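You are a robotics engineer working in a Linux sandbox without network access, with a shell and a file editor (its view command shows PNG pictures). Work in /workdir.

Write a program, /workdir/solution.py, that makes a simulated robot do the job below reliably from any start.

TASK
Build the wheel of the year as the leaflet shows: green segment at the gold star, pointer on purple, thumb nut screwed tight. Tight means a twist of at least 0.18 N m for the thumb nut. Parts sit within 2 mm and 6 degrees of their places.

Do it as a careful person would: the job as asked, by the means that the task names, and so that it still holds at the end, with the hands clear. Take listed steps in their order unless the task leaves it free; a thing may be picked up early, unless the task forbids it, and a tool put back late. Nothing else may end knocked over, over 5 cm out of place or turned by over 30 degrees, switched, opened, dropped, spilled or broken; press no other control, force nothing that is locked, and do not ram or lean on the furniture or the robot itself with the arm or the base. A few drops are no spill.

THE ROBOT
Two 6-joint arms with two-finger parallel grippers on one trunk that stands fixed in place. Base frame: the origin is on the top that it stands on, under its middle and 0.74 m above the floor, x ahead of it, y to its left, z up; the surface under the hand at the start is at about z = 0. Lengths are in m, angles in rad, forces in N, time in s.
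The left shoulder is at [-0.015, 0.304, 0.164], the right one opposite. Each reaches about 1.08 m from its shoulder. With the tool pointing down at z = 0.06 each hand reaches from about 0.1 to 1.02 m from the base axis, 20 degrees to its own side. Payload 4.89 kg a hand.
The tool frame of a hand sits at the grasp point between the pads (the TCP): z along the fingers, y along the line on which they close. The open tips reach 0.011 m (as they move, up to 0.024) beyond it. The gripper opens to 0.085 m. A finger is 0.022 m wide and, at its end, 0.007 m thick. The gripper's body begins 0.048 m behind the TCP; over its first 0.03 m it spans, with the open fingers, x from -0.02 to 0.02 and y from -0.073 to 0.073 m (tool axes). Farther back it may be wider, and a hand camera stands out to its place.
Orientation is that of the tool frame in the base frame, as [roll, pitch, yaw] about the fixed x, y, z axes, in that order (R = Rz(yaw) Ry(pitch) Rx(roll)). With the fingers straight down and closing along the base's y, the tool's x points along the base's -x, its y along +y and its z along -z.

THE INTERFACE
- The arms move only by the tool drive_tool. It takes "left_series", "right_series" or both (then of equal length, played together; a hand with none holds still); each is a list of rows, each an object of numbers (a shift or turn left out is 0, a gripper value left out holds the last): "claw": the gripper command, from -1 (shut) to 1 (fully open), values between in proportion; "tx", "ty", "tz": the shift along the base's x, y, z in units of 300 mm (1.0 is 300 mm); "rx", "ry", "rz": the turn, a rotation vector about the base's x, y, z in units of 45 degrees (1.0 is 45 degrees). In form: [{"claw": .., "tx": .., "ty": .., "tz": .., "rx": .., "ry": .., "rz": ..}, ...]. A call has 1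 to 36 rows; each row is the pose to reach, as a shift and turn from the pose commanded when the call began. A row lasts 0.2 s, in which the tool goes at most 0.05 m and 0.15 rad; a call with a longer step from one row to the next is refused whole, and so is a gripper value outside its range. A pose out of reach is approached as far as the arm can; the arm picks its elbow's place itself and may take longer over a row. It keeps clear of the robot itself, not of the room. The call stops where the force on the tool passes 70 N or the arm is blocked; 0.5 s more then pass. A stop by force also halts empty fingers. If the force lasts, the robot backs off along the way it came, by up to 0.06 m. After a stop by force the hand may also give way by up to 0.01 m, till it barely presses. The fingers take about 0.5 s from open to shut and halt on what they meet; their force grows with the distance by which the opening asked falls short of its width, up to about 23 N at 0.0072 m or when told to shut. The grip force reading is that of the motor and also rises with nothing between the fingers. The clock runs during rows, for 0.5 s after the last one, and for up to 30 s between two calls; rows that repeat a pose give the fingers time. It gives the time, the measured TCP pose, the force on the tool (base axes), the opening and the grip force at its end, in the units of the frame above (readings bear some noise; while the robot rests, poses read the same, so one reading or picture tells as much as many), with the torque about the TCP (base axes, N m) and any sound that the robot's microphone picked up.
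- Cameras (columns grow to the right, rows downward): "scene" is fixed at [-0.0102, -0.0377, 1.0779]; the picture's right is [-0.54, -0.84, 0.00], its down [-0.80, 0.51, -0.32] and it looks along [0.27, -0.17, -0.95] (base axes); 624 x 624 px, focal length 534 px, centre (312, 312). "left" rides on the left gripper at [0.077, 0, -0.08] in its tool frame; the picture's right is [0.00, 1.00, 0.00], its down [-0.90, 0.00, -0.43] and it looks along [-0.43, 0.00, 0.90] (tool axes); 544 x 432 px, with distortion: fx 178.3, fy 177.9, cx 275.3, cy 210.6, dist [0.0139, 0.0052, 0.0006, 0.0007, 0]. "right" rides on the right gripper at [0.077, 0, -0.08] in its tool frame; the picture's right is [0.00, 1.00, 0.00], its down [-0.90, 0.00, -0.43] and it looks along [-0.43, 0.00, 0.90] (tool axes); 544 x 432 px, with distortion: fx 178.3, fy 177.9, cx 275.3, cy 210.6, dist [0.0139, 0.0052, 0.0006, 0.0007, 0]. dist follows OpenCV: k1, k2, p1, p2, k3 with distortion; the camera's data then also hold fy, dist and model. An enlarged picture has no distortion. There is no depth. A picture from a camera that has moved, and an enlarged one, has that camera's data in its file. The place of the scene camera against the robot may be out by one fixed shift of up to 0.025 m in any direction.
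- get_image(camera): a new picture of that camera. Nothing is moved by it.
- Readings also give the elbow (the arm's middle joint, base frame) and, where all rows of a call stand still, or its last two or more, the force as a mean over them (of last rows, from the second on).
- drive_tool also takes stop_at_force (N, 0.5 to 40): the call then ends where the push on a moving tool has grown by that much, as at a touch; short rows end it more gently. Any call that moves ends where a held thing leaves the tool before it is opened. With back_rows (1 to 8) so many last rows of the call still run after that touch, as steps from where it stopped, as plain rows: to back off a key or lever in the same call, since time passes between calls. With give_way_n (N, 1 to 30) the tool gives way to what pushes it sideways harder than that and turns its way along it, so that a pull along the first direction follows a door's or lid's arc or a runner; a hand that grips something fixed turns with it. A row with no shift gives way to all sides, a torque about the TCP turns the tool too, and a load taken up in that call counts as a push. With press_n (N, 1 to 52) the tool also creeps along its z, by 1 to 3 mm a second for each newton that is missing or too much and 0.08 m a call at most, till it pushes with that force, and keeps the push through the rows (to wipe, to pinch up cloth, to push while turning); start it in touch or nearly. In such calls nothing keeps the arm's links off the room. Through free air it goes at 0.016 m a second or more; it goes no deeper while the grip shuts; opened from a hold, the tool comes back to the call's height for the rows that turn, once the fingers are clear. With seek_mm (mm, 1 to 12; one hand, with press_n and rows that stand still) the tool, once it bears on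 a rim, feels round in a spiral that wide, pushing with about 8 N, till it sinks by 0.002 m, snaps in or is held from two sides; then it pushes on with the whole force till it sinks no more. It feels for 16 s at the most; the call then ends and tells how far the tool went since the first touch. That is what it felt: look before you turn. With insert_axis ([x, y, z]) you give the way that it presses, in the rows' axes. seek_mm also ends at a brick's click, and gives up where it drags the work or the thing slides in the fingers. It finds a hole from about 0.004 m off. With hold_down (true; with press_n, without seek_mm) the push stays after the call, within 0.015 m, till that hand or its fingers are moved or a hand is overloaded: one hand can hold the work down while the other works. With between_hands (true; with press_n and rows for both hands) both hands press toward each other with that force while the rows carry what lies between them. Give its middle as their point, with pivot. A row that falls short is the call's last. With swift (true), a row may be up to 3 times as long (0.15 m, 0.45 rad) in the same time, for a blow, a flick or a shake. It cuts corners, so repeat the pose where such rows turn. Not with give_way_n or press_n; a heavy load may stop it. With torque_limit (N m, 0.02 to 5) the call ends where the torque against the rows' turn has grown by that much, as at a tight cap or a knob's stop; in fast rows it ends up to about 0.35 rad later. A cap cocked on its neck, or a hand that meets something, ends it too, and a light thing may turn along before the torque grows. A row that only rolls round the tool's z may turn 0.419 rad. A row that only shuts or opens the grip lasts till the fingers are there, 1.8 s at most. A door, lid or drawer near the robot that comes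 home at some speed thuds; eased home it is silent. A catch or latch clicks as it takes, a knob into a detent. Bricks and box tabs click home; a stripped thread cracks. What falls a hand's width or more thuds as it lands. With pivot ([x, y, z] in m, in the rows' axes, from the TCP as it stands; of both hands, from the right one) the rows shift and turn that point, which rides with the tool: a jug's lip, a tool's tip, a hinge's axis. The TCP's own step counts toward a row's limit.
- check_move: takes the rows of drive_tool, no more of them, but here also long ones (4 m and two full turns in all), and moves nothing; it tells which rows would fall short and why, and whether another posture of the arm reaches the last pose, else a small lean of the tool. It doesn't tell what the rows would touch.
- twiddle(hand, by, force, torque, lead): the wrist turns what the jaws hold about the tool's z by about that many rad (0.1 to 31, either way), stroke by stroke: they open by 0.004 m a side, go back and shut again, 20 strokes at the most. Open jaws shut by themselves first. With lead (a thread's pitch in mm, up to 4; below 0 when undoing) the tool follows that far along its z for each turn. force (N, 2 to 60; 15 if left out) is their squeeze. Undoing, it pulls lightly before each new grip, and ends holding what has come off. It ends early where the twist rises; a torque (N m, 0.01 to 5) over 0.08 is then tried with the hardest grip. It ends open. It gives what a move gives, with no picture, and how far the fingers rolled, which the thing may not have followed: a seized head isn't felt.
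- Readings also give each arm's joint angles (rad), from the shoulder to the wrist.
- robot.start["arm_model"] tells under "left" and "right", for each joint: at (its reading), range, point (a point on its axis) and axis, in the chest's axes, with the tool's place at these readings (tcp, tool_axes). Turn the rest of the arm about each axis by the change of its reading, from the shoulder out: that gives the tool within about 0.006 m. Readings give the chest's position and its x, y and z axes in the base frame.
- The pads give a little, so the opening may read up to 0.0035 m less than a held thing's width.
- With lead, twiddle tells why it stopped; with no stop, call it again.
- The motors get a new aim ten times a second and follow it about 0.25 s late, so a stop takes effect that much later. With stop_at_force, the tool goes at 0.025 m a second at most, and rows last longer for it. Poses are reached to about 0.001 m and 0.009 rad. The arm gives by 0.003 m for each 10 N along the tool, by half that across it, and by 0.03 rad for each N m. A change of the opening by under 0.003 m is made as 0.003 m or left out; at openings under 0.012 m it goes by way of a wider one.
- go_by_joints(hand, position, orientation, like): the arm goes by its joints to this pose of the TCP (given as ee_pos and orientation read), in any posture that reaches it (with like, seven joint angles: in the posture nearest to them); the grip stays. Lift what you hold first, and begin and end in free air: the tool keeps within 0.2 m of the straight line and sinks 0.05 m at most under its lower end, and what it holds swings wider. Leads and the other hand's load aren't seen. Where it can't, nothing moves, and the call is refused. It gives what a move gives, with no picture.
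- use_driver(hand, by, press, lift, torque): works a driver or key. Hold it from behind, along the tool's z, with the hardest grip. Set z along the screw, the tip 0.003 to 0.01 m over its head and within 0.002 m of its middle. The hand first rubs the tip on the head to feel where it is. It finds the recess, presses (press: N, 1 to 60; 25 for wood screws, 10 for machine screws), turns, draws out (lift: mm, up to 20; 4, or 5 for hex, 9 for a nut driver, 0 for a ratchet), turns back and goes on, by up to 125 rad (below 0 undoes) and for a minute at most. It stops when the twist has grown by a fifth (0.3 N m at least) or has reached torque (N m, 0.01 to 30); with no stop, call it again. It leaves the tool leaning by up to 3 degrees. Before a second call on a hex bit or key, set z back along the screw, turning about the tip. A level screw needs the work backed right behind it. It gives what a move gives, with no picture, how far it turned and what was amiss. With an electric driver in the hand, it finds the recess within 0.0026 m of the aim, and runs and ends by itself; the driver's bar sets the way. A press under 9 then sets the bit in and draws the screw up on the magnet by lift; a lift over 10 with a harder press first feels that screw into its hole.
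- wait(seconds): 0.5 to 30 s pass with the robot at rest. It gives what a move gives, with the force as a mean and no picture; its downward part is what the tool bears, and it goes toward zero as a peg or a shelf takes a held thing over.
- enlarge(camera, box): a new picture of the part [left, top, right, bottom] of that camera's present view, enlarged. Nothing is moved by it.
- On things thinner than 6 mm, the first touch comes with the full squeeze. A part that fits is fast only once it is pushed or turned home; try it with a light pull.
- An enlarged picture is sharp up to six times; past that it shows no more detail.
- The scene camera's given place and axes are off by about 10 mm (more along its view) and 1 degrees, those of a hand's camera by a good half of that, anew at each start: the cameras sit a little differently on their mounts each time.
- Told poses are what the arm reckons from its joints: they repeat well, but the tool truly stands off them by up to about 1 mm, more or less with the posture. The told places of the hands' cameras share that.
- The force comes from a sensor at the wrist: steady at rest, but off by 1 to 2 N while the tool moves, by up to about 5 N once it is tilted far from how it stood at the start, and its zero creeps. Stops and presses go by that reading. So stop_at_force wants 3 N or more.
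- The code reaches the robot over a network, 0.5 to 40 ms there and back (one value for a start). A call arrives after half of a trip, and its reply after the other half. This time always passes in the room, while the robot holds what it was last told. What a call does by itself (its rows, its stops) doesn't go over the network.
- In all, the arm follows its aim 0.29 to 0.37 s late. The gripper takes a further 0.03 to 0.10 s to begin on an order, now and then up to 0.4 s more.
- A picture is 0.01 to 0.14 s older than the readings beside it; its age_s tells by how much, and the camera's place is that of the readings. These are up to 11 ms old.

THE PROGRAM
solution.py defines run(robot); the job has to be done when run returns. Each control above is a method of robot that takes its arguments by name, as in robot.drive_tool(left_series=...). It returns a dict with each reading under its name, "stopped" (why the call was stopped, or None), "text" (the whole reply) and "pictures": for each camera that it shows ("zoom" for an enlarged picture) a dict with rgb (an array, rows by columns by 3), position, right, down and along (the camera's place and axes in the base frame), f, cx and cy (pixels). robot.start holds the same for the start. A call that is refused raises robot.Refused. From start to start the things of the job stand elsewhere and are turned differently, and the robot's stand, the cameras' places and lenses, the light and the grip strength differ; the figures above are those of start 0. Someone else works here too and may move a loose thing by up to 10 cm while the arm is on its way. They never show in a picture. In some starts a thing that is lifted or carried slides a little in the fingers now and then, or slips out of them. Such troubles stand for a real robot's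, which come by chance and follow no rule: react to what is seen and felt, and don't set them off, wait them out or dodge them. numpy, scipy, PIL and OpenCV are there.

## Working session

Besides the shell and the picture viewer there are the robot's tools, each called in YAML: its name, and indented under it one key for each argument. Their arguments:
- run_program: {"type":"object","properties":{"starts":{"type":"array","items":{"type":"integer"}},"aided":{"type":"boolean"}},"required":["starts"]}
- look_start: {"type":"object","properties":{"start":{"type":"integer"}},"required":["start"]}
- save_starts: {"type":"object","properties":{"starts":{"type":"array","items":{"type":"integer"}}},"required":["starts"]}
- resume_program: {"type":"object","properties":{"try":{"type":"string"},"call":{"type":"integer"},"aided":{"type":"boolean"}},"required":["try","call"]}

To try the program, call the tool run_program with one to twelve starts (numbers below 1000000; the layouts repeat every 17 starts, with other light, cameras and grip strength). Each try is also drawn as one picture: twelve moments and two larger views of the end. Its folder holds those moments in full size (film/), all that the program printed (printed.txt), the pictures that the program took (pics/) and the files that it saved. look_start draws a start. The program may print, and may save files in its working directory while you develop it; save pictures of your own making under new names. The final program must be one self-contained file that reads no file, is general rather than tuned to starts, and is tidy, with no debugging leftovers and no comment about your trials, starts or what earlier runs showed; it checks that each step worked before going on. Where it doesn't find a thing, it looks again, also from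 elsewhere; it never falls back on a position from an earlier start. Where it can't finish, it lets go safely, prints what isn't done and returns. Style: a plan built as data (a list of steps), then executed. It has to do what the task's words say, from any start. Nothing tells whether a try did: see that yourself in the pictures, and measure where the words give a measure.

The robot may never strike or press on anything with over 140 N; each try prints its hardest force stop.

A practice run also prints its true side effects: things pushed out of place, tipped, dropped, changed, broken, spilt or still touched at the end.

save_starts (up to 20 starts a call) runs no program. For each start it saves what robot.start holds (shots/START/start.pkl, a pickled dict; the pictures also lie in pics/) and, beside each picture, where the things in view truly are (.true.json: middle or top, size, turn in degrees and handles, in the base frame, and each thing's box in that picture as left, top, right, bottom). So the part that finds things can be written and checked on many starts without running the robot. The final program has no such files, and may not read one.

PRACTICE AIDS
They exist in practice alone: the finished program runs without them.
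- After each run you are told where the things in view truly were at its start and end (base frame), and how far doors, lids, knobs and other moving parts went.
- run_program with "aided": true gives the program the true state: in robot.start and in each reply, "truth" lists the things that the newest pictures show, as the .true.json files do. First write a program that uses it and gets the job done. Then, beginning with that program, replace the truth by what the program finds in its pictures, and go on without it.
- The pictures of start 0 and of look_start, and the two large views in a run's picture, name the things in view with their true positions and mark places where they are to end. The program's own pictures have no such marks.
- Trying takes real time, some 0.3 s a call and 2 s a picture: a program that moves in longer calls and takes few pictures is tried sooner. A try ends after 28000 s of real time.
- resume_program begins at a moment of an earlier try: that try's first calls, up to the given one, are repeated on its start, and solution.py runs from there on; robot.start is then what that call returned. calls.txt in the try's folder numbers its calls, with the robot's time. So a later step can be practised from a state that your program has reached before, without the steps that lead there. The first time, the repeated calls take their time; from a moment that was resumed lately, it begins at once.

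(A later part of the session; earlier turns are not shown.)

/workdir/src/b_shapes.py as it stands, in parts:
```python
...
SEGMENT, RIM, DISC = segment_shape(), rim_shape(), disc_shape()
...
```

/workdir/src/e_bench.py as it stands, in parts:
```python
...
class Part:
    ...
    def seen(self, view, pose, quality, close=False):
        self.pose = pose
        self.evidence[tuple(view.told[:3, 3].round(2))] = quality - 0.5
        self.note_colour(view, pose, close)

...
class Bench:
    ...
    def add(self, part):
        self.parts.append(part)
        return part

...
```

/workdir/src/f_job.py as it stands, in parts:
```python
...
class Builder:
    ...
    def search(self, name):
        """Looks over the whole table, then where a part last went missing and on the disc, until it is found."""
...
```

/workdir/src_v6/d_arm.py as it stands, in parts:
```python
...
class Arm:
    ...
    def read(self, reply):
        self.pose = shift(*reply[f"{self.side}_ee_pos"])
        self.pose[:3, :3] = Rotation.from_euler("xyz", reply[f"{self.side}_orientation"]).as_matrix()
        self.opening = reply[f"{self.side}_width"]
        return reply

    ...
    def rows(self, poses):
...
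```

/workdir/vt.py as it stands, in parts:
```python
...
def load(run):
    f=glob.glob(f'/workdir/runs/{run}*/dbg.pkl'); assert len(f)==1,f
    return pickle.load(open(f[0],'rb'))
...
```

View /workdir/view/gap.png

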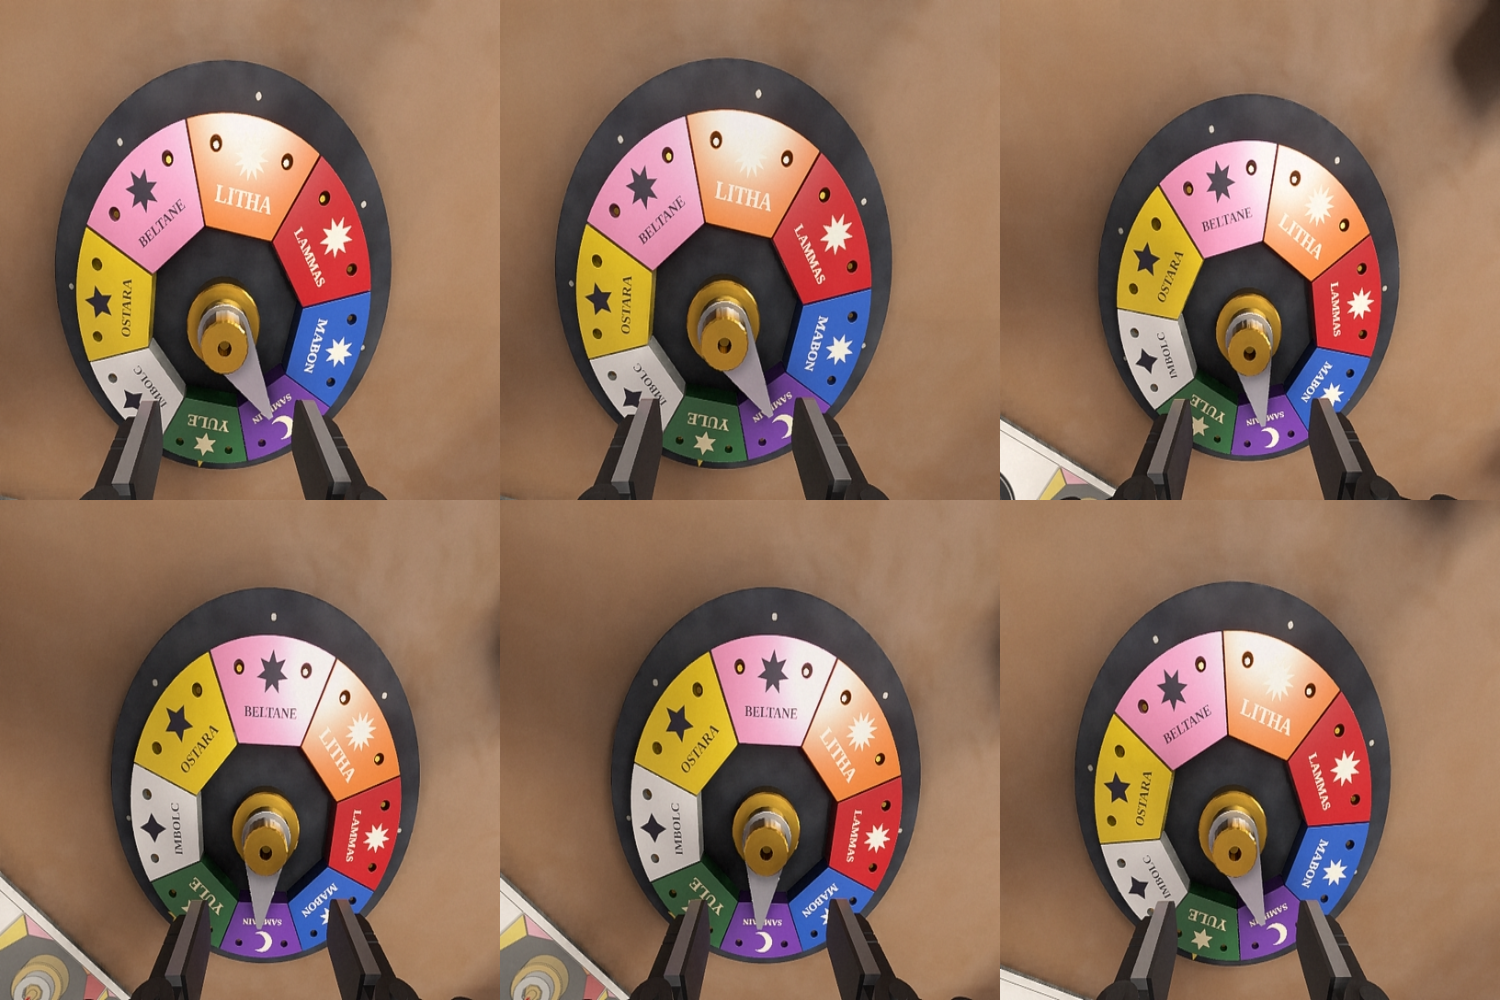

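```bash
cd /workdir && for s in 71 72 74 76 78 80; do echo "#### $s"; awk '/== DROP pointer/{f=1} f' runs/023_start$s/log.txt | grep -E "DROP|last part|left the tool|   grip |set_opening/pick|pick/move [0-9]+ .*stopped|set_down/|!! mount" | grep -v "on purpose" | cut -c1-170 | head -$([ $s = 74 ] && echo 90 || echo 28); done
```

```text
#### 71
 413.6 == DROP pointer [-23.4, 1.9, 65.9, -0.1, 0.4, 21.1]
 425.0    last part [234.6, 92.5, 32.0, 0.0, -0.0, 12.2] 1 [0.54 0.54] [([0.257, 0.098, 0.037], 180), ([0.42, -0.262, 0.009], 0)]
 425.0    grip left [0.0, 0.0, 25.1, 0.0, 0.0, 180.0] 0.036 part [234.6, 92.5, 32.0, 0.0, -0.0, 12.2] (0.06+0.03j)
 444.6 drive l set_opening/pick 1 [234.7, 92.5, 56.4] w 0.0348 F [0.5, 0.8, -0.3] j6 -2.224  
 453.2 drive l set_down/g 15 [372.2, 336.9, 24.4] w 0.0348 F [0.6, 0.3, -0.1] j6 -2.089 stopped in row 15 (left hand): the force on the tool changed by as much as was ask
 463.5 drive l set_opening/pick 1 [368.1, 325.0, 23.9] w 0.0348 F [4.6, 0.2, -2.8] j6 -1.276  
 474.9 drive l set_down/g 14 [365.0, 315.5, 68.9] w 0.0348 F [4.3, 0.7, -2.3] j6 1.827  
 482.9    last part [359.1, 296.8, -0.0, 0.0, 0.0, 70.2] 0 [0.5 0.5] [([0.366, 0.319, 0.005], 0), ([0.42, -0.262, 0.009], 0)]
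 482.9 !! mount Setback('the pointer part lay the wrong way up, and has been turned')
 482.9    grip left [0.0, 0.0, 25.1, 0.0, 0.0, 0.0] 0.036 part [359.1, 296.8, -0.0, 0.0, 0.0, 70.2] (0.06+0.03j)
 493.3 drive l set_opening/pick 1 [359.1, 296.5, 25.1] w 0.0348 F [0.1, 0.8, -0.3] j6 1.187  
 498.1 == DROP pointer [28.0, 23.5, 65.5, -0.0, -0.1, 59.5]
 509.7    last part [299.6, 75.7, 32.7, -0.0, 0.0, 56.3] 0 [0.49 0.49] [([0.312, 0.096, 0.038], 1), ([0.42, -0.262, 0.009], 0)]
 509.7    grip left [0.0, 0.0, 25.1, 0.0, 0.0, 180.0] 0.036 part [299.6, 75.7, 32.7, -0.0, 0.0, 56.3] (0.06+0.03j)
 526.7 drive l set_opening/pick 1 [299.0, 75.6, 57.9] w 0.0348 F [0.6, 0.7, -0.8] j6 -1.517  
 529.9 == DROP pointer [-31.4, 2.0, 66.0, 0.3, 0.0, 62.4]
 585.9    last part [218.1, 112.0, 15.9, -0.0, -0.0, 41.9] 0 [0.49 0.39 0.27] [([0.248, 0.078, 0.035], 84), ([0.42, -0.262, 0.009], 0)]
 977.9 !! mount Setback('the pointer part is not to be seen')
1080.8    grip left [0.0, 0.0, 25.1, 0.0, 0.0, 180.0] 0.036 part [334.0, 111.2, 21.5, 9.0, -2.0, 147.4] (-0-0.48j)
1132.8    last part [474.0, -585.9, 0.0, -0.0, -0.0, -0.0] 0 [0.15] [([0.248, 0.078, 0.035], 84), ([0.42, -0.262, 0.009], 0)]
1132.8 !! mount Setback('the part was not where it had been seen')
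1528.9 !! mount Setback('the pointer part is not to be seen')
1947.0 !! mount Setback('the pointer part is not to be seen')
2361.3 !! mount Setback('the pointer part is not to be seen')
2779.6 !! mount Setback('the pointer part is not to be seen')
3161.2 !! mount Setback('the pointer part is not to be seen')
3543.2 !! mount Setback('the pointer part is not to be seen')
3926.9 !! mount Setback('the pointer part is not to be seen')
#### 72
 341.1 == DROP pointer [25.3, -2.7, 66.0, 0.2, 0.3, 14.3]
 353.0    last part [314.1, -13.4, 33.0, -0.0, -0.0, 22.8] 0 [0.39 0.39] [([0.337, -0.004, 0.038], 1), ([0.471, -0.239, 0.009], 0)]
 366.4    grip right [0.0, 0.0, 25.1, 0.0, 0.0, 0.0] 0.036 part [314.1, -13.4, 33.0, -0.0, -0.0, 22.8] (0.09+0.01j)
 374.5 drive r set_opening/pick 1 [316.2, -13.1, 58.5] w 0.0349 F [0.2, -0.9, 0.8] j6 0.33  
 377.5 == DROP pointer [20.0, 41.4, 65.9, -0.4, -0.2, 11.7]
 390.4    last part [293.3, 18.3, 34.3, -0.0, 0.0, 39.1] 0 [0.4 0.4] [([0.312, 0.034, 0.038], 1), ([0.471, -0.239, 0.009], 0)]
 403.8    grip left [0.0, 0.0, 25.1, 0.0, 0.0, 180.0] 0.036 part [293.3, 18.3, 34.3, -0.0, 0.0, 39.1] (0.13+0.06j)
 414.3 drive l set_opening/pick 1 [293.0, 19.2, 59.5] w 0.0349 F [-0.1, 0.4, 0.7] j6 -1.709  
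 417.5 == DROP pointer [-32.2, -3.3, 65.6, 0.1, 0.2, 39.8]
 430.6    last part [249.9, -16.2, 27.8, -35.2, -8.5, 80.2] 0 [0.38 0.38] [([0.252, 0.007, 0.035], 38), ([0.471, -0.239, 0.009], 0)]
 444.8    grip right [62.5, -9.8, 18.9, -35.5, -6.9, -175.1] 0.016 part [249.9, -16.2, 27.8, -35.2, -8.5, 80.2] (0.17+0.05j)
 450.0 !! mount Setback('from close by, the pointer part lies another way up')
 450.0    grip right [0.0, 0.0, 25.1, 0.0, 0.0, 0.0] 0.036 part [251.0, -16.4, 28.6, -35.3, -8.4, 80.3] (0.48+0.14j)
 459.1 !! mount Setback('from close by, the pointer part lies another way up')
 459.1    grip right [47.7, -10.8, 20.2, -35.6, -6.6, -175.3] 0.022 part [250.9, -18.1, 28.5, -35.3, -8.1, 80.7] (0.48+0.14j)
 467.8 !! mount Setback('from close by, the pointer part lies another way up')
 467.8    grip right [0.0, 0.0, 25.1, 0.0, 0.0, 0.0] 0.036 part [251.1, -17.4, 28.6, -35.4, -7.9, 81.0] (0.49+0.14j)
 477.0 !! mount Setback('from close by, the pointer part lies another way up')
 477.0    grip right [47.7, -10.8, 20.2, -35.6, -6.6, -175.3] 0.022 part [251.0, -17.9, 28.5, -35.3, -8.1, 80.7] (0.49+0.14j)
 485.7 !! mount Setback('from close by, the pointer part lies another way up')
 485.7    grip right [0.0, 0.0, 25.1, 0.0, 0.0, 0.0] 0.036 part [251.5, -16.4, 28.9, -35.3, -8.1, 80.7] (0.49+0.14j)
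 494.8 !! mount Setback('from close by, the pointer part lies another way up')
 494.8    grip right [47.7, -10.8, 20.3, -35.6, -6.6, -175.3] 0.022 part [250.9, -17.6, 28.4, -35.3, -8.1, 80.8] (0.49+0.14j)
 503.5 !! mount Setback('from close by, the pointer part lies another way up')
 503.5    grip right [-3.9, 0.0, 27.2, 0.0, 15.0, 180.0] 0.036 part [251.1, -17.6, 28.6, -35.3, -8.0, 80.9] (0.58+0.13j)
 510.4 drive r pick/move 6 [224.6, -22.3, 62.0] w 0.0508 F [2.3, -3.1, 3.0] j6 2.667 stopped in row 3 (right hand): the force on the tool changed by as much as was asked 
 512.5 !! mount Setback('the fingers did not get round the pointer part')
 512.5    grip right [0.0, 0.0, 25.1, 0.0, 0.0, 0.0] 0.036 part [250.6, -17.4, 28.2, -35.3, -8.1, 80.7] (0.58+0.13j)
#### 74
 393.1 == DROP pointer [4.7, -14.7, 66.5, -0.0, 0.1, 40.5]
 407.1    last part [328.7, 52.8, 27.3, 37.0, -8.1, 53.3] 0 [0.4 0.4] [([0.345, 0.07, 0.034], 39), ([0.442, -0.119, 0.009], 0)]
 407.1    grip left [62.6, 10.8, 19.4, -37.3, 6.5, -4.9] 0.016 part [328.7, 52.8, 27.3, 37.0, -8.1, 53.3] (0.16+0.1j)
 428.0 drive l set_opening/pick 1 [366.2, 97.0, 58.5] w 0.0163 F [0.0, 0.2, 0.4] j6 1.445  
 435.0 drive l set_down/g 15 [288.6, -48.9, 32.0] w 0.0163 F [-0.7, 0.5, 1.1] j6 1.742 stopped in row 10 (left hand): the force on the tool changed by as much as was aske
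 442.5    grip right [0.0, 0.0, 25.1, 0.0, 0.0, 0.0] 0.036 part [259.5, -105.0, 0.0, 0.0, 0.0, 53.4] (0.16+0.12j)
 451.3 drive r set_opening/pick 1 [258.9, -105.3, 25.6] w 0.0348 F [0.0, -0.2, -0.2] j6 -0.195  
 455.9 == DROP pointer [1.2, 21.5, 65.5, 0.3, -0.3, 55.8]
 468.3    last part [300.0, 108.8, 32.4, -0.0, -0.0, 33.0] 0 [0.41 0.41] [([0.32, 0.121, 0.038], 4), ([0.442, -0.119, 0.009], 0)]
 484.2    grip left [45.0, -0.0, 25.5, -0.0, -0.0, -180.0] 0.02 part [300.0, 108.8, 32.4, -0.0, -0.0, 33.0] (0.06+0.05j)
 497.9 drive l set_opening/pick 1 [337.2, 132.6, 57.8] w 0.0204 F [0.3, -0.2, 1.0] j6 -2.107  
 505.9 drive l set_down/g 15 [162.7, 159.4, 25.8] w 0.0204 F [0.3, -0.3, 1.2] j6 -1.868 stopped in row 15 (left hand): the force on the tool changed by as much as was ask
 508.5    grip left [0.0, 0.0, 25.1, 0.0, 0.0, 0.0] 0.036 part [124.9, 134.9, 0.0, 0.0, 0.0, 33.0] (0.09+0.07j)
 519.8 drive l set_opening/pick 1 [125.2, 134.4, 25.0] w 0.0348 F [0.0, 0.3, 0.4] j6 1.457  
 524.3 == DROP pointer [0.1, 35.6, 65.6, -0.2, -0.2, 41.5]
 536.1    last part [308.7, 119.6, 32.6, -0.0, -0.0, 47.3] 0 [0.47 0.47] [([0.325, 0.138, 0.037], 2), ([0.442, -0.119, 0.009], 0)]
 536.1    grip left [3.9, 0.0, 27.2, 0.0, 15.0, 0.0] 0.036 part [308.7, 119.6, 32.6, -0.0, -0.0, 47.3] (0.09+0.06j)
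 551.9 drive l set_opening/pick 1 [311.2, 121.5, 60.5] w 0.0348 F [-0.6, 0.7, 0.8] j6 1.164  
 555.1 == DROP pointer [-40.0, -5.1, 65.7, 0.3, 0.0, 14.1]
 567.5    last part [273.0, 72.9, 40.5, -12.4, -18.4, 26.3] 0 [0.45 0.45] [([0.292, 0.084, 0.051], 23), ([0.442, -0.119, 0.009], 0)]
 567.5    grip left [0.0, 0.0, 25.1, 0.0, 0.0, 180.0] 0.036 part [273.0, 72.9, 40.5, -12.4, -18.4, 26.3] (-0.01+0j)
 586.0 drive l set_opening/pick 1 [265.0, 75.8, 63.6] w 0.0348 F [-0.6, 0.2, 0.9] j6 -1.909  
 600.7    grip right [0.0, 0.0, 25.7, 0.0, 0.0, 22.5] 0.03 part [442.2, -118.9, -0.0, -0.0, 0.0, 0.0] (0.5+0.44j)
 608.8 drive r set_opening/pick 1 [442.9, -118.8, 25.3] w 0.03 F [0.0, -0.2, 0.2] j6 0.349  
 613.6 == DROP nut [37.0, 8.7, 67.0, 0.2, -0.1, 7.6]
 626.4    last part [357.7, 90.5, 26.0, -3.9, 31.4, 160.9] 2 [0.43 0.43] [([0.327, 0.103, 0.038], 0), ([0.35, 0.091, 0.038], 58)]
 639.5    grip left [-9.7, -1.1, 30.4, -4.6, 31.3, 177.6] 0.032 part [357.7, 90.5, 26.0, -3.9, 31.4, 160.9] (0.52+0.38j)
 648.5 drive l set_opening/pick 1 [350.4, 90.0, 56.3] w 0.0288 F [-0.1, 0.3, 0.7] j6 0.208  
 657.8 drive l set_down/g 14 [480.9, 321.1, 30.9] w 0.0288 F [0.6, -0.3, 0.6] j6 -2.049 stopped in row 14 (left hand): the force on the tool changed by as much as was ask
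 668.5 drive l set_opening/pick 1 [482.2, 315.6, 24.3] w 0.03 F [0.8, -1.2, 0.1] j6 -1.99  
 679.4 drive l set_down/g 15 [480.8, 321.8, 25.7] w 0.03 F [0.5, -0.4, 1.0] j6 1.094 stopped in row 13 (left hand): the force on the tool changed by as much as was asked 
 687.5    last part [485.9, 329.9, -0.0, 0.0, -0.0, 0.0] 0 [0.4 0.4] [([0.327, 0.104, 0.038], 0), ([0.486, 0.33, 0.009], 0)]
 687.5 !! mount Setback('the nut part lay the wrong way up, and has been turned')
 687.5    grip left [0.0, 0.0, 25.7, 0.0, 0.0, -22.5] 0.03 part [485.9, 329.9, -0.0, 0.0, -0.0, 0.0] (0.52+0.43j)
 696.5 drive l set_opening/pick 1 [486.9, 329.3, 26.5] w 0.03 F [0.0, 0.0, 1.0] j6 -0.499  
 701.9 == DROP nut [-19.5, -7.6, 67.4, -0.3, -0.0, -25.7]
 714.7    last part [281.0, 60.4, 15.7, -9.9, 0.2, 24.4] 2 [0.62 0.62] [([0.327, 0.104, 0.038], 0), ([0.279, 0.064, 0.03], 90)]
 714.7    grip left [-0.1, -4.6, 40.9, 9.9, -0.2, -0.0] 0.034 part [281.0, 60.4, 15.7, -9.9, 0.2, 24.4] (0.57+0.38j)
 732.9 drive l set_opening/pick 1 [279.8, 62.9, 57.0] w 0.0264 F [0.3, 0.1, 1.3] j6 1.091  
 733.8 drive l pick/move 3 [280.3, 63.5, 81.4] w 0.0 F [0.0, 0.4, 0.1] j6 1.089 stopped in row 3 (left hand): the held thing left the tool 
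 733.8 !! mount Setback('the part has slipped from the fingers')
 742.2    last part [281.9, 59.8, 15.9, 0.0, -0.0, 23.2] 2 [0.44 0.44] [([0.327, 0.104, 0.038], 0), ([0.282, 0.06, 0.031], 90)]
 742.2    grip left [0.0, 0.0, 41.3, -0.0, 0.0, -0.0] 0.03 part [281.9, 59.8, 15.9, 0.0, -0.0, 23.2] (0.56+0.37j)
 759.5 drive l set_opening/pick 1 [283.4, 59.6, 59.2] w 0.0257 F [0.9, 0.6, 5.1] j6 1.068  
 760.6 drive l pick/move 3 [282.6, 59.3, 81.8] w 0.0 F [0.6, 0.3, 0.3] j6 1.066 stopped in row 3 (left hand): the held thing left the tool 
 760.6 !! mount Setback('the part has slipped from the fingers')
 768.9    last part [282.1, 64.4, 15.6, -0.0, 0.0, 21.2] 2 [0.43 0.43] [([0.327, 0.104, 0.038], 0), ([0.282, 0.065, 0.03], 90)]
 768.9    grip left [-0.0, -0.0, 41.6, -0.0, 0.0, 180.0] 0.03 part [282.1, 64.4, 15.6, -0.0, 0.0, 21.2] (0.56+0.36j)
 786.3 drive l set_opening/pick 1 [282.0, 64.4, 58.2] w 0.0257 F [-0.7, 1.2, 5.1] j6 -2.053  
 787.3 drive l pick/move 3 [282.1, 64.0, 82.3] w 0.0 F [0.6, 0.3, 0.2] j6 -2.053 stopped in row 3 (left hand): the held thing left the tool 
 787.3 !! mount Setback('the part has slipped from the fingers')
 797.8    last part [284.8, 59.9, 14.6, -9.3, 1.3, 17.7] 2 [0.62 0.62] [([0.327, 0.104, 0.038], 0), ([0.284, 0.063, 0.03], 90)]
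 797.8    grip left [-0.6, -4.4, 41.6, 8.1, -4.8, 22.1] 0.037 part [284.8, 59.9, 14.6, -9.3, 1.3, 17.7] (0.54+0.33j)
 816.7 drive l set_opening/pick 1 [285.8, 62.7, 59.0] w 0.0257 F [0.9, -0.2, 6.8] j6 1.358  
 817.7 drive l pick/move 3 [285.1, 62.8, 80.9] w 0.0 F [0.4, 0.3, 0.2] j6 1.358 stopped in row 3 (left hand): the held thing left the tool 
 817.7 !! mount Setback('the part has slipped from the fingers')
 825.8    last part [290.1, 54.9, 16.0, 0.0, 0.0, 38.3] 2 [0.39 0.39] [([0.327, 0.104, 0.038], 0), ([0.29, 0.056, 0.03], 90)]
 825.8    grip left [-0.0, 0.0, 41.2, -0.0, -0.0, 0.0] 0.03 part [290.1, 54.9, 16.0, 0.0, 0.0, 38.3] (0.57+0.41j)
 841.9 drive l set_opening/pick 1 [290.1, 55.5, 58.1] w 0.0259 F [-0.1, 1.0, 4.1] j6 1.347  
 852.1 drive l set_down/g 15 [315.4, -217.0, 44.1] w 0.0245 F [0.4, 0.1, 0.7] j6 -0.576 stopped in row 15 (left hand): the force on the tool changed by as much as was ask
 871.6 drive r set_opening/pick 1 [315.9, -204.1, 24.3] w 0.03 F [1.1, -3.7, -1.2] j6 -0.543  
 882.4 drive r set_down/g 15 [314.1, -207.3, 25.9] w 0.03 F [0.6, -2.7, -0.7] j6 2.269 stopped in row 14 (right hand): the force on the tool changed by as much as was ask
 892.0    last part [313.6, -216.3, -0.0, 0.0, -0.0, 0.0] 0 [0.46 0.46] [([0.327, 0.104, 0.038], 0), ([0.314, -0.217, 0.009], 0)]
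 892.0 !! mount Setback('the nut part lay the wrong way up, and has been turned')
 892.0    grip right [0.0, 0.0, 25.7, 0.0, 0.0, 45.0] 0.03 part [313.6, -216.3, -0.0, 0.0, -0.0, 0.0] (0.5+0.44j)
 902.7 drive r set_opening/pick 1 [313.9, -216.2, 25.7] w 0.0283 F [0.0, -0.4, 0.3] j6 -0.361  
 908.1 == DROP nut [-33.9, -32.6, 66.6, 0.0, -0.2, 26.2]
 931.6    last part [284.7, 48.1, 28.0, -28.2, 23.4, -1.7] 0 [0.41 0.41 0.41] [([0.327, 0.104, 0.038], 0), ([0.287, 0.051, 0.035], 36)]
 945.4    grip left [0.0, 0.0, 25.7, 0.0, 0.0, -135.0] 0.03 part [284.7, 48.1, 28.0, -28.2, 23.4, -1.7] (0.55+0.42j)
 954.5 drive l set_opening/pick 1 [294.7, 59.8, 49.0] w 0.03 F [0.2, 0.9, 0.8] j6 -1.955  
 958.6 == DROP nut [4.6, -34.7, 67.4, 0.2, -0.2, -32.1]
 972.8    last part [305.2, 44.8, 17.3, 0.0, -0.0, 99.6] 2 [0.36 0.36] [([0.327, 0.104, 0.038], 0), ([0.305, 0.045, 0.03], 90)]
 972.8    grip left [0.0, 0.0, 39.9, 0.0, -0.0, 180.0] 0.03 part [305.2, 44.8, 17.3, 0.0, -0.0, 99.6] (0.54+0.37j)
 990.2 drive l set_opening/pick 1 [305.1, 45.3, 57.8] w 0.0259 F [1.6, -0.5, 1.9] j6 -0.785  
 991.2 drive l pick/move 3 [305.1, 45.5, 82.1] w 0.0 F [0.2, 0.4, -0.2] j6 -0.785 stopped in row 3 (left hand): the held thing left the tool 
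 991.2 !! mount Setback('the part has slipped from the fingers')
1000.7    last part [305.0, 45.1, 18.5, 0.0, -0.0, 98.9] 2 [0.39 0.39] [([0.327, 0.104, 0.038], 0), ([0.305, 0.045, 0.03], 90)]
1000.7    grip left [0.0, 0.0, 38.3, 0.0, -0.0, 157.5] 0.033 part [305.0, 45.1, 18.5, 0.0, -0.0, 98.9] (0.54+0.36j)
1016.3 drive l set_opening/pick 1 [305.7, 45.7, 59.3] w 0.0252 F [-1.3, -0.7, 8.1] j6 -1.173  
1019.3 !! mount Setback('the fingers did not get round the nut part')
1019.3    grip left [0.0, -0.0, 38.7, 0.0, 0.0, 0.0] 0.03 part [305.5, 46.3, 18.5, -0.0, -0.0, 96.1] (0.57+0.44j)
1032.3 drive l set_opening/pick 1 [305.6, 42.4, 57.5] w 0.0264 F [0.8, 0.1, 0.8] j6 1.977  
1034.0 drive l travel/visit 27 [305.4, 42.6, 82.4] w 0.0 F [0.4, 0.2, -0.6] j6 1.977 stopped in row 1 (left hand): the held thing left the tool 
1034.0 !! mount Setback('the part has slipped from the fingers')
1042.7    last part [316.6, 39.9, 15.2, 0.0, 0.0, 95.9] 2 [0.52 0.52] [([0.327, 0.104, 0.038], 0), ([0.315, 0.04, 0.03], 90)]
1042.7    grip left [-0.0, 0.0, 42.7, 0.0, -0.0, -90.0] 0.017 part [316.6, 39.9, 15.2, 0.0, 0.0, 95.9] (0.51+0.43j)
1058.7 drive l pick/move 6 [312.8, 38.2, 60.0] w 0.0312 F [0.4, 0.6, 0.8] j6 0.812 stopped in row 6 (left hand): the force on the tool changed by as much as was asked 
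1059.8 drive l set_opening/pick 1 [312.6, 38.7, 60.0] w 0.0168 F [-0.2, 2.7, 0.8] j6 0.812  
1071.3 drive l set_down/g 15 [341.5, -216.4, 43.9] w 0.0168 F [0.2, 0.7, 1.0] j6 -2.093  
1092.5 drive r set_opening/pick 1 [339.3, -203.9, 23.5] w 0.03 F [1.6, -3.3, 0.4] j6 -0.67  
#### 76
 435.3 == DROP pointer [-24.3, 5.6, 65.8, -0.1, 0.0, 76.5]
 495.8    last part [348.1, 133.7, 16.1, 0.0, -0.0, 39.7] 0 [0.28 0.49 0.26 0.15 0.48 0.45] [([0.374, 0.1, 0.035], 90), ([0.452, -0.198, 0.009], 0)]
 800.5    grip left [0.0, 0.0, 25.1, 0.0, 0.0, 0.0] 0.036 part [464.8, 127.6, 21.7, -6.6, -5.8, -54.1] (0.06-0.45j)
 851.9    last part [374.0, -624.1, 0.0, -0.0, -0.0, -0.0] 0 [0.12] [([0.374, 0.1, 0.035], 90), ([0.452, -0.198, 0.009], 0)]
 851.9 !! mount Setback('the part was not where it had been seen')
1228.8 !! mount Setback('the pointer part is not to be seen')
1599.1 !! mount Setback('the pointer part is not to be seen')
1997.7 !! mount Setback('the pointer part is not to be seen')
2384.3 !! mount Setback('the pointer part is not to be seen')
2786.3 !! mount Setback('the pointer part is not to be seen')
3139.3 !! mount Setback('the pointer part is not to be seen')
3504.0 !! mount Setback('the pointer part is not to be seen')
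3864.1 !! mount Setback('the pointer part is not to be seen')
4231.3 !! mount Setback('the pointer part is not to be seen')
4589.4 !! mount Setback('the pointer part is not to be seen')
4942.9 !! mount Setback('the pointer part is not to be seen')
5289.9 !! mount Setback('the pointer part is not to be seen')
5655.4 !! mount Setback('the pointer part is not to be seen')
6023.4 !! mount Setback('the pointer part is not to be seen')
6403.1 !! mount Setback('the pointer part is not to be seen')
6771.1 !! mount Setback('the pointer part is not to be seen')
7148.1 !! mount Setback('the pointer part is not to be seen')
7518.9 !! mount Setback('the pointer part is not to be seen')
7890.2 !! mount Setback('the pointer part is not to be seen')
8261.6 !! mount Setback('the pointer part is not to be seen')
8639.3 !! mount Setback('the pointer part is not to be seen')
9008.6 !! mount Setback('the pointer part is not to be seen')
9384.0 !! mount Setback('the pointer part is not to be seen')
#### 78
 344.6 == DROP pointer [46.0, 16.9, 66.3, 0.0, -0.5, 45.7]
 356.0    last part [330.0, 27.1, 31.5, -0.0, -0.0, 47.2] 0 [0.49 0.49] [([0.345, 0.046, 0.037], 0), ([0.47, -0.104, 0.009], 0)]
 356.0    grip left [0.0, 0.0, 25.1, 0.0, 0.0, 180.0] 0.036 part [330.0, 27.1, 31.5, -0.0, -0.0, 47.2] (0.04-0.01j)
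 373.4 drive l set_opening/pick 1 [330.2, 27.4, 56.8] w 0.0349 F [0.1, 0.1, 1.4] j6 -1.623  
 376.4 == DROP pointer [12.3, -41.7, 66.1, -0.2, 0.1, 32.2]
 389.8    last part [299.2, -31.5, 31.6, -0.0, -0.0, 33.7] 0 [0.49 0.49] [([0.318, -0.017, 0.037], 0), ([0.47, -0.104, 0.009], 0)]
 404.0    grip right [0.4, -0.9, 24.9, 0.0, 0.0, 22.5] 0.037 part [299.2, -31.5, 31.6, -0.0, -0.0, 33.7] (0.03-0j)
 412.0 drive r set_opening/pick 1 [299.2, -31.2, 57.1] w 0.036 F [-0.4, -0.2, 0.5] j6 -0.258  
 419.4 drive r set_down/g 14 [361.1, -170.6, 24.9] w 0.036 F [-1.0, -0.3, 0.1] j6 -0.632 stopped in row 14 (right hand): the force on the tool changed by as much as was a
 421.9    grip right [0.0, 0.0, 25.1, 0.0, 0.0, 0.0] 0.036 part [359.6, -169.9, 0.0, 0.0, 0.0, 33.3] (0.06-0.03j)
 428.7 drive r set_opening/pick 1 [360.8, -170.2, 26.1] w 0.0349 F [-0.1, 0.0, 1.1] j6 -0.37  
 432.8 == DROP pointer [13.3, -21.0, 65.5, 0.1, -0.2, 39.4]
 491.4    last part [363.4, 11.9, 15.9, 0.0, 0.0, -90.1] 0 [0.47 0.47 0.5  0.49] [([0.318, 0.004, 0.035], 78), ([0.47, -0.104, 0.009], 0)]
 590.4    grip left [0.0, 0.0, 25.1, 0.0, 0.0, 180.0] 0.036 part [347.9, 71.2, 21.8, 9.5, 4.2, 126.8] (0.02-0.49j)
 627.4    last part [344.6, 15.9, 25.3, -20.8, -16.7, -135.3] 1 [0.11 0.11 0.11 0.11] [([0.318, 0.004, 0.035], 78), ([0.47, -0.104, 0.009], 0)]
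 627.4 !! mount Setback('the part was not where it had been seen')
 627.4    grip left [49.3, -5.2, 18.4, 21.6, 15.6, 6.1] 0.022 part [344.6, 15.9, 25.3, -20.8, -16.7, -135.3] (-0.16+0.3j)
 695.0    last part [363.4, 11.9, 15.9, 0.0, 0.0, -90.1] 0 [0.47 0.47 0.5  0.49] [([0.318, 0.004, 0.035], 78), ([0.47, -0.104, 0.009], 0)]
 695.0 !! mount Setback('the part was not where it had been seen')
1088.2 !! mount Setback('the pointer part is not to be seen')
1468.3 !! mount Setback('the pointer part is not to be seen')
1886.7 !! mount Setback('the pointer part is not to be seen')
2297.5 !! mount Setback('the pointer part is not to be seen')
2718.3 !! mount Setback('the pointer part is not to be seen')
3057.0    grip left [61.9, -7.4, 27.1, -18.2, -4.5, -178.5] 0.015 part [345.4, 12.6, 24.9, -18.1, -4.8, -131.8] (-0.18+0.3j)
3126.4    last part [444.0, -612.1, -0.0, 0.0, -0.0, 0.0] 0 [0.12] [([0.318, 0.004, 0.035], 78), ([0.47, -0.104, 0.009], 0)]
3126.4 !! mount Setback('the part was not where it had been seen')
3423.0    grip left [-6.4, -3.7, 27.4, 0.0, 30.0, -157.5] 0.037 part [349.1, 17.5, 15.4, -17.8, 11.3, -130.6] (-0.22+0.35j)
#### 80
 398.1 == DROP pointer [-43.1, -13.9, 65.5, -0.1, 0.3, 16.8]
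 410.5    last part [236.7, -41.0, 38.4, -2.1, -20.1, 26.7] 0 [0.5 0.5] [([0.255, -0.031, 0.052], 21), ([0.419, -0.204, 0.009], 0)]
 424.2    grip right [0.0, 0.0, 25.1, 0.0, 0.0, 0.0] 0.036 part [236.7, -41.0, 38.4, -2.1, -20.1, 26.7] (-0.02-0.03j)
 433.2 drive r set_opening/pick 1 [229.4, -43.3, 61.6] w 0.0348 F [0.2, 0.0, -0.2] j6 0.44  
 436.5 == DROP pointer [39.4, -2.2, 66.0, 0.4, -0.2, 19.8]
 450.1    last part [314.9, -14.8, 32.2, 0.0, 0.0, 30.9] 0 [0.47 0.47] [([0.335, -0.003, 0.038], 1), ([0.419, -0.204, 0.009], 0)]
 450.1    grip right [0.0, 0.0, 25.1, 0.0, 0.0, 0.0] 0.036 part [314.9, -14.8, 32.2, 0.0, 0.0, 30.9] (0.05-0.02j)
 467.2 drive r set_opening/pick 1 [315.2, -15.3, 57.6] w 0.0348 F [-0.2, 0.1, 0.4] j6 0.194  
 471.4 == DROP pointer [13.1, -41.5, 65.3, 0.0, 0.3, 68.4]
 483.6    last part [296.0, -60.2, 31.5, -0.0, -0.0, 70.7] 0 [0.43 0.43] [([0.303, -0.038, 0.038], 2), ([0.419, -0.204, 0.009], 0)]
 483.6    grip right [0.0, 0.0, 25.1, 0.0, 0.0, 0.0] 0.036 part [296.0, -60.2, 31.5, -0.0, -0.0, 70.7] (0.03-0.02j)
 501.9 drive r set_opening/pick 1 [296.7, -59.3, 57.1] w 0.0348 F [-0.2, 0.0, 0.6] j6 -0.56  
 505.2 == DROP pointer [-11.0, 17.5, 65.8, 0.2, 0.1, 42.7]
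 518.5    last part [248.2, -6.8, 27.1, -46.4, -5.1, 38.8] 0 [0.42 0.42] [([0.264, 0.011, 0.035], 48), ([0.419, -0.204, 0.009], 0)]
 518.5    grip right [61.9, -16.0, 20.2, 46.5, 3.5, 3.7] 0.016 part [248.2, -6.8, 27.1, -46.4, -5.1, 38.8] (0.12-0.06j)
 536.3 drive r set_opening/pick 1 [292.4, 33.2, 58.1] w 0.01 F [0.0, 0.1, 0.8] j6 0.162  
 543.7 drive r set_down/g 15 [223.9, 172.0, 29.5] w 0.01 F [0.0, -0.7, 0.6] j6 0.052 stopped in row 12 (right hand): the force on the tool changed by as much as was asked
 552.4    grip left [0.0, 0.0, 25.1, 0.0, 0.0, 180.0] 0.036 part [164.9, 145.4, 0.0, 0.0, 0.0, 38.9] (0.17-0.02j)
 559.7 !! mount Setback('from close by, the pointer part lies another way up')
 559.7    grip left [0.0, 0.0, 25.1, 0.0, 0.0, 180.0] 0.036 part [168.5, 138.9, 0.0, -0.0, 0.0, 47.4] (0.17-0.02j)
 563.8 !! mount Setback('from close by, the pointer part lies another way up')
 563.8    grip left [0.0, 0.0, 25.1, 0.0, 0.0, 180.0] 0.036 part [168.5, 138.7, 0.0, -0.0, 0.0, 47.4] (0.17-0.02j)
 571.6 drive l set_opening/pick 1 [168.4, 139.4, 25.1] w 0.0348 F [-0.4, 0.4, 0.2] j6 -1.573  
 596.1    grip right [0.0, 0.0, 25.7, 0.0, 0.0, 22.5] 0.03 part [420.5, -203.4, -0.0, 0.0, -0.0, 0.0] (0.5+0.43j)
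 605.2 drive r set_opening/pick 1 [420.5, -203.4, 25.4] w 0.0293 F [0.3, 0.5, 0.2] j6 -0.525  
 610.4 == DROP nut [-9.5, 13.0, 66.8, -0.2, -0.0, -34.2]
 624.0    last part [241.6, -2.2, 15.3, -0.0, -0.0, 163.7] 2 [0.59 0.59] [([0.289, 0.0, 0.038], 0), ([0.241, -0.003, 0.03], 90)]
 624.0    grip right [0.0, -0.0, 41.9, 0.0, 0.0, 0.0] 0.03 part [241.6, -2.2, 15.3, -0.0, -0.0, 163.7] (0.59+0.32j)
```

```bash
cd /workdir && cat > ex1.py <<'E'
# extract the look_round view groups of raised pointer / nut into a small file
import pickle,glob
out=[]
for f in sorted(glob.glob('runs/022*/dbg.pkl')+glob.glob('runs/023*/dbg.pkl')+glob.glob('runs/01[67]*/dbg.pkl')):
    D=pickle.load(open(f,'rb')); L=D['log']; i=0; seen=set()
    while i<len(L):
        if L[i]['tag']!='look_round': i+=1; continue
        j=i
        while j<len(L) and L[j]['tag']=='look_round' and j-i<5: j+=1
        es=L[i:j]; i0=i; i=j
        T=es[-1]['truth']
        if 'png' not in es[0] or 'pointer' not in T: continue
        disc=T['slate disc']['centre']
        for kind,key in (('pointer','pointer'),('nut','thumb nut')):
            t=T.get(key)
            if not t or t['centre'][2]<0.018: continue
            if kind=='pointer' and t['tilt']<1 and abs((t['turn']-T['slate disc']['turn']-45+180)%360-180)<8 and abs(t['centre'][2]-0.038)<0.0005: continue
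            k=(kind,tuple(t['centre']),t['tilt'])
            if k in seen: continue
            seen.add(k); out.append(dict(name=f[5:16]+f'#{i0}',kind=kind,es=es,truth=T,room=D['room']))
            print(out[-1]['name'],kind,len(es),t['centre'],t['tilt'],t['turn'],'disc',disc,flush=True)
pickle.dump(out,open('raised.pkl','wb'))
E
python3 -c "
import pickle
L=pickle.load(open('runs/023_start72/dbg.pkl','rb'))['log']; print(L[-1]['truth']['pointer'])"; timeout 500 python3 ex1.py
```

```text
{'name': 'pointer', 'centre': [0.252, 0.007, 0.035], 'size': [0.035, 0.083, 0.01], 'yaw': -16.0, 'tilt': 39, 'foot_top_z': [0.014, 0.056]}Traceback (most recent call last):
  File "/workdir/ex1.py", line 21, in <module>
    print(out[-1]['name'],kind,len(es),t['centre'],t['tilt'],t['turn'],'disc',disc,flush=True)
                                                             ~^^^^^^^^
KeyError: 'turn'
```

```bash
cd /workdir && cat > slips.py <<'E'
import glob,re,collections
import numpy as np
lifts=collections.Counter(); rows=[]
for f in sorted(glob.glob('runs/0[12]*/log.txt')):
    if f[5:8] in('023',): continue
    name=None; disc=None; pick=None; L=open(f).read().split('\n')
    for i,l in enumerate(L):
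        m=re.search(r'== (mount|upset) (\w+)',l)
        if m: name=m[2]
        m=re.search(r'fit_disc DISC q=\S+ \[(\S+), (\S+),',l) or re.search(r'disc \[(\S+), (\S+),',l)
        if m: disc=np.array([float(m[1]),float(m[2])])
        if 'set_opening/pick' in l:
            pick=np.array(eval(re.search(r'\[.*?\]',l)[0])); t0=float(l.split()[0]); lifts[name if name in('pointer','nut') else 'seg']+=1
        if 'left the tool' in l and pick is not None:
            p=np.array(eval(re.search(r'\[.*?\]',l)[0]))
            rows.append((f[5:17],name,l.split()[3],round(float(l.split()[0])-t0,1),round(np.linalg.norm(p[:2]-pick[:2])),round(p[2]),round(np.linalg.norm(p[:2]-disc))))
print(lifts)
for r in rows: print(*r)
print(len(rows), sum(r[-1]<60 for r in rows))
E
python3 slips.py
```

```text
Traceback (most recent call last):
  File "/workdir/slips.py", line 15, in <module>
    p=np.array(eval(re.search(r'\[.*?\]',l)[0]))
                    ~~~~~~~~~~~~~~~~~~~~~~~^^^
TypeError: 'NoneType' object is not subscriptable
```

```bash
cd /workdir && sed -i "s/if 'left the tool' in l and pick is not None:/if 'left the tool' in l and ' drive ' in l and pick is not None:/" slips.py && python3 slips.py
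```

```text
Counter({'seg': 534, 'nut': 227, 'pointer': 181})
010_start26/ blue travel/put_back 6.9 0 46 361
010_start26/ pointer travel/place 1.3 3 84 1
011_start22/ yellow travel/place 1.8 49 68 409
013_start28/ green pick/fetch 1.2 0 48 363
013_start32/ yellow travel/place 1.7 0 48 318
013_start32/ blue pick/fetch 1.3 0 47 346
013_start33/ orange travel/place 2.8 20 71 196
014_start18/ green pick/fetch 1.2 1 70 69
014_start18/ yellow pick/fetch 1.5 0 48 387
014_start18/ red travel/_drop_place 2.6 38 81 346
014_start23/ white travel/place 3.9 187 72 210
014_start23/ yellow travel/place 2.9 66 72 88
015_start44/ red travel/place 2.7 49 72 216
015_start46/ blue pick/fetch 1.3 0 48 275
015_start47/ blue travel/place 3.3 104 72 249
015_start47/ pointer travel/place 2.9 30 88 222
015_start48/ orange travel/place 3.0 29 72 185
018_start54/ pointer travel/place 2.8 36 88 254
018_start60/ white pick/fetch 1.3 0 48 377
018_start67/ green travel/place 2.7 76 71 175
018_start67/ red pick/fetch 1.2 0 48 258
019_start17/ nut travel/visit 5.2 1 74 300
019_start22/ nut travel/visit 7.7 5 52 283
019_start22/ nut travel/visit 2.5 0 74 301
019_start54/ pointer pick/move 1.2 0 50 258
019_start54/ pointer travel/place 5.3 258 88 1
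019_start54/ nut travel/place 3.5 119 89 186
020_start18/ orange travel/place 2.7 75 71 173
020_start18/ blue pick/fetch 1.1 0 48 367
020_start18/ nut travel/visit 2.5 1 74 302
020_start20/ nut pick/turn_over 1.9 1 52 286
020_start23/ green travel/place 6.3 356 67 77
020_start23/ nut travel/visit 4.7 3 70 288
020_start26/ red pick/fetch 1.2 0 48 321
020_start26/ pointer travel/visit 5.9 7 117 281
020_start26/ nut travel/visit 7.1 2 52 300
020_start26/ nut travel/place 2.6 24 88 317
020_start32/ yellow travel/place 3.8 156 72 163
020_start32/ pointer travel/visit 4.7 104 51 299
020_start32/ nut travel/visit 2.5 0 76 287
020_start32/ nut travel/visit 2.9 0 76 287
020_start32/ nut travel/visit 5.7 41 74 307
021_start18/ pointer pick/move 1.1 0 50 260
021_start18/ pointer travel/place 2.5 29 87 226
021_start18/ nut travel/visit 4.4 4 340 239
021_start28/ pointer travel/visit 4.2 3 117 287
021_start32/ nut travel/place 2.9 67 88 237
021_start33/ nut travel/visit 2.5 0 109 205
021_start48/ nut travel/visit 10.5 405 181 298
022_start70/ pink travel/place 3.4 76 72 204
022_start70/ purple pick/fetch 1.6 0 57 148
022_start75/ nut set_opening/pick 0.0 0 70 43
022_start75/ nut set_opening/pick 0.0 0 66 41
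022_start81/ red pick/fetch 1.3 1 48 181
022_start83/ purple pick/fetch 1.3 1 79 93
022_start83/ pointer travel/_drop_place 2.7 0 119 355
022_start83/ nut pick/move 1.0 2 82 33
022_start83/ nut travel/visit 3.1 43 106 80
022_start83/ nut pick/move 1.0 1 82 45
59 6
```

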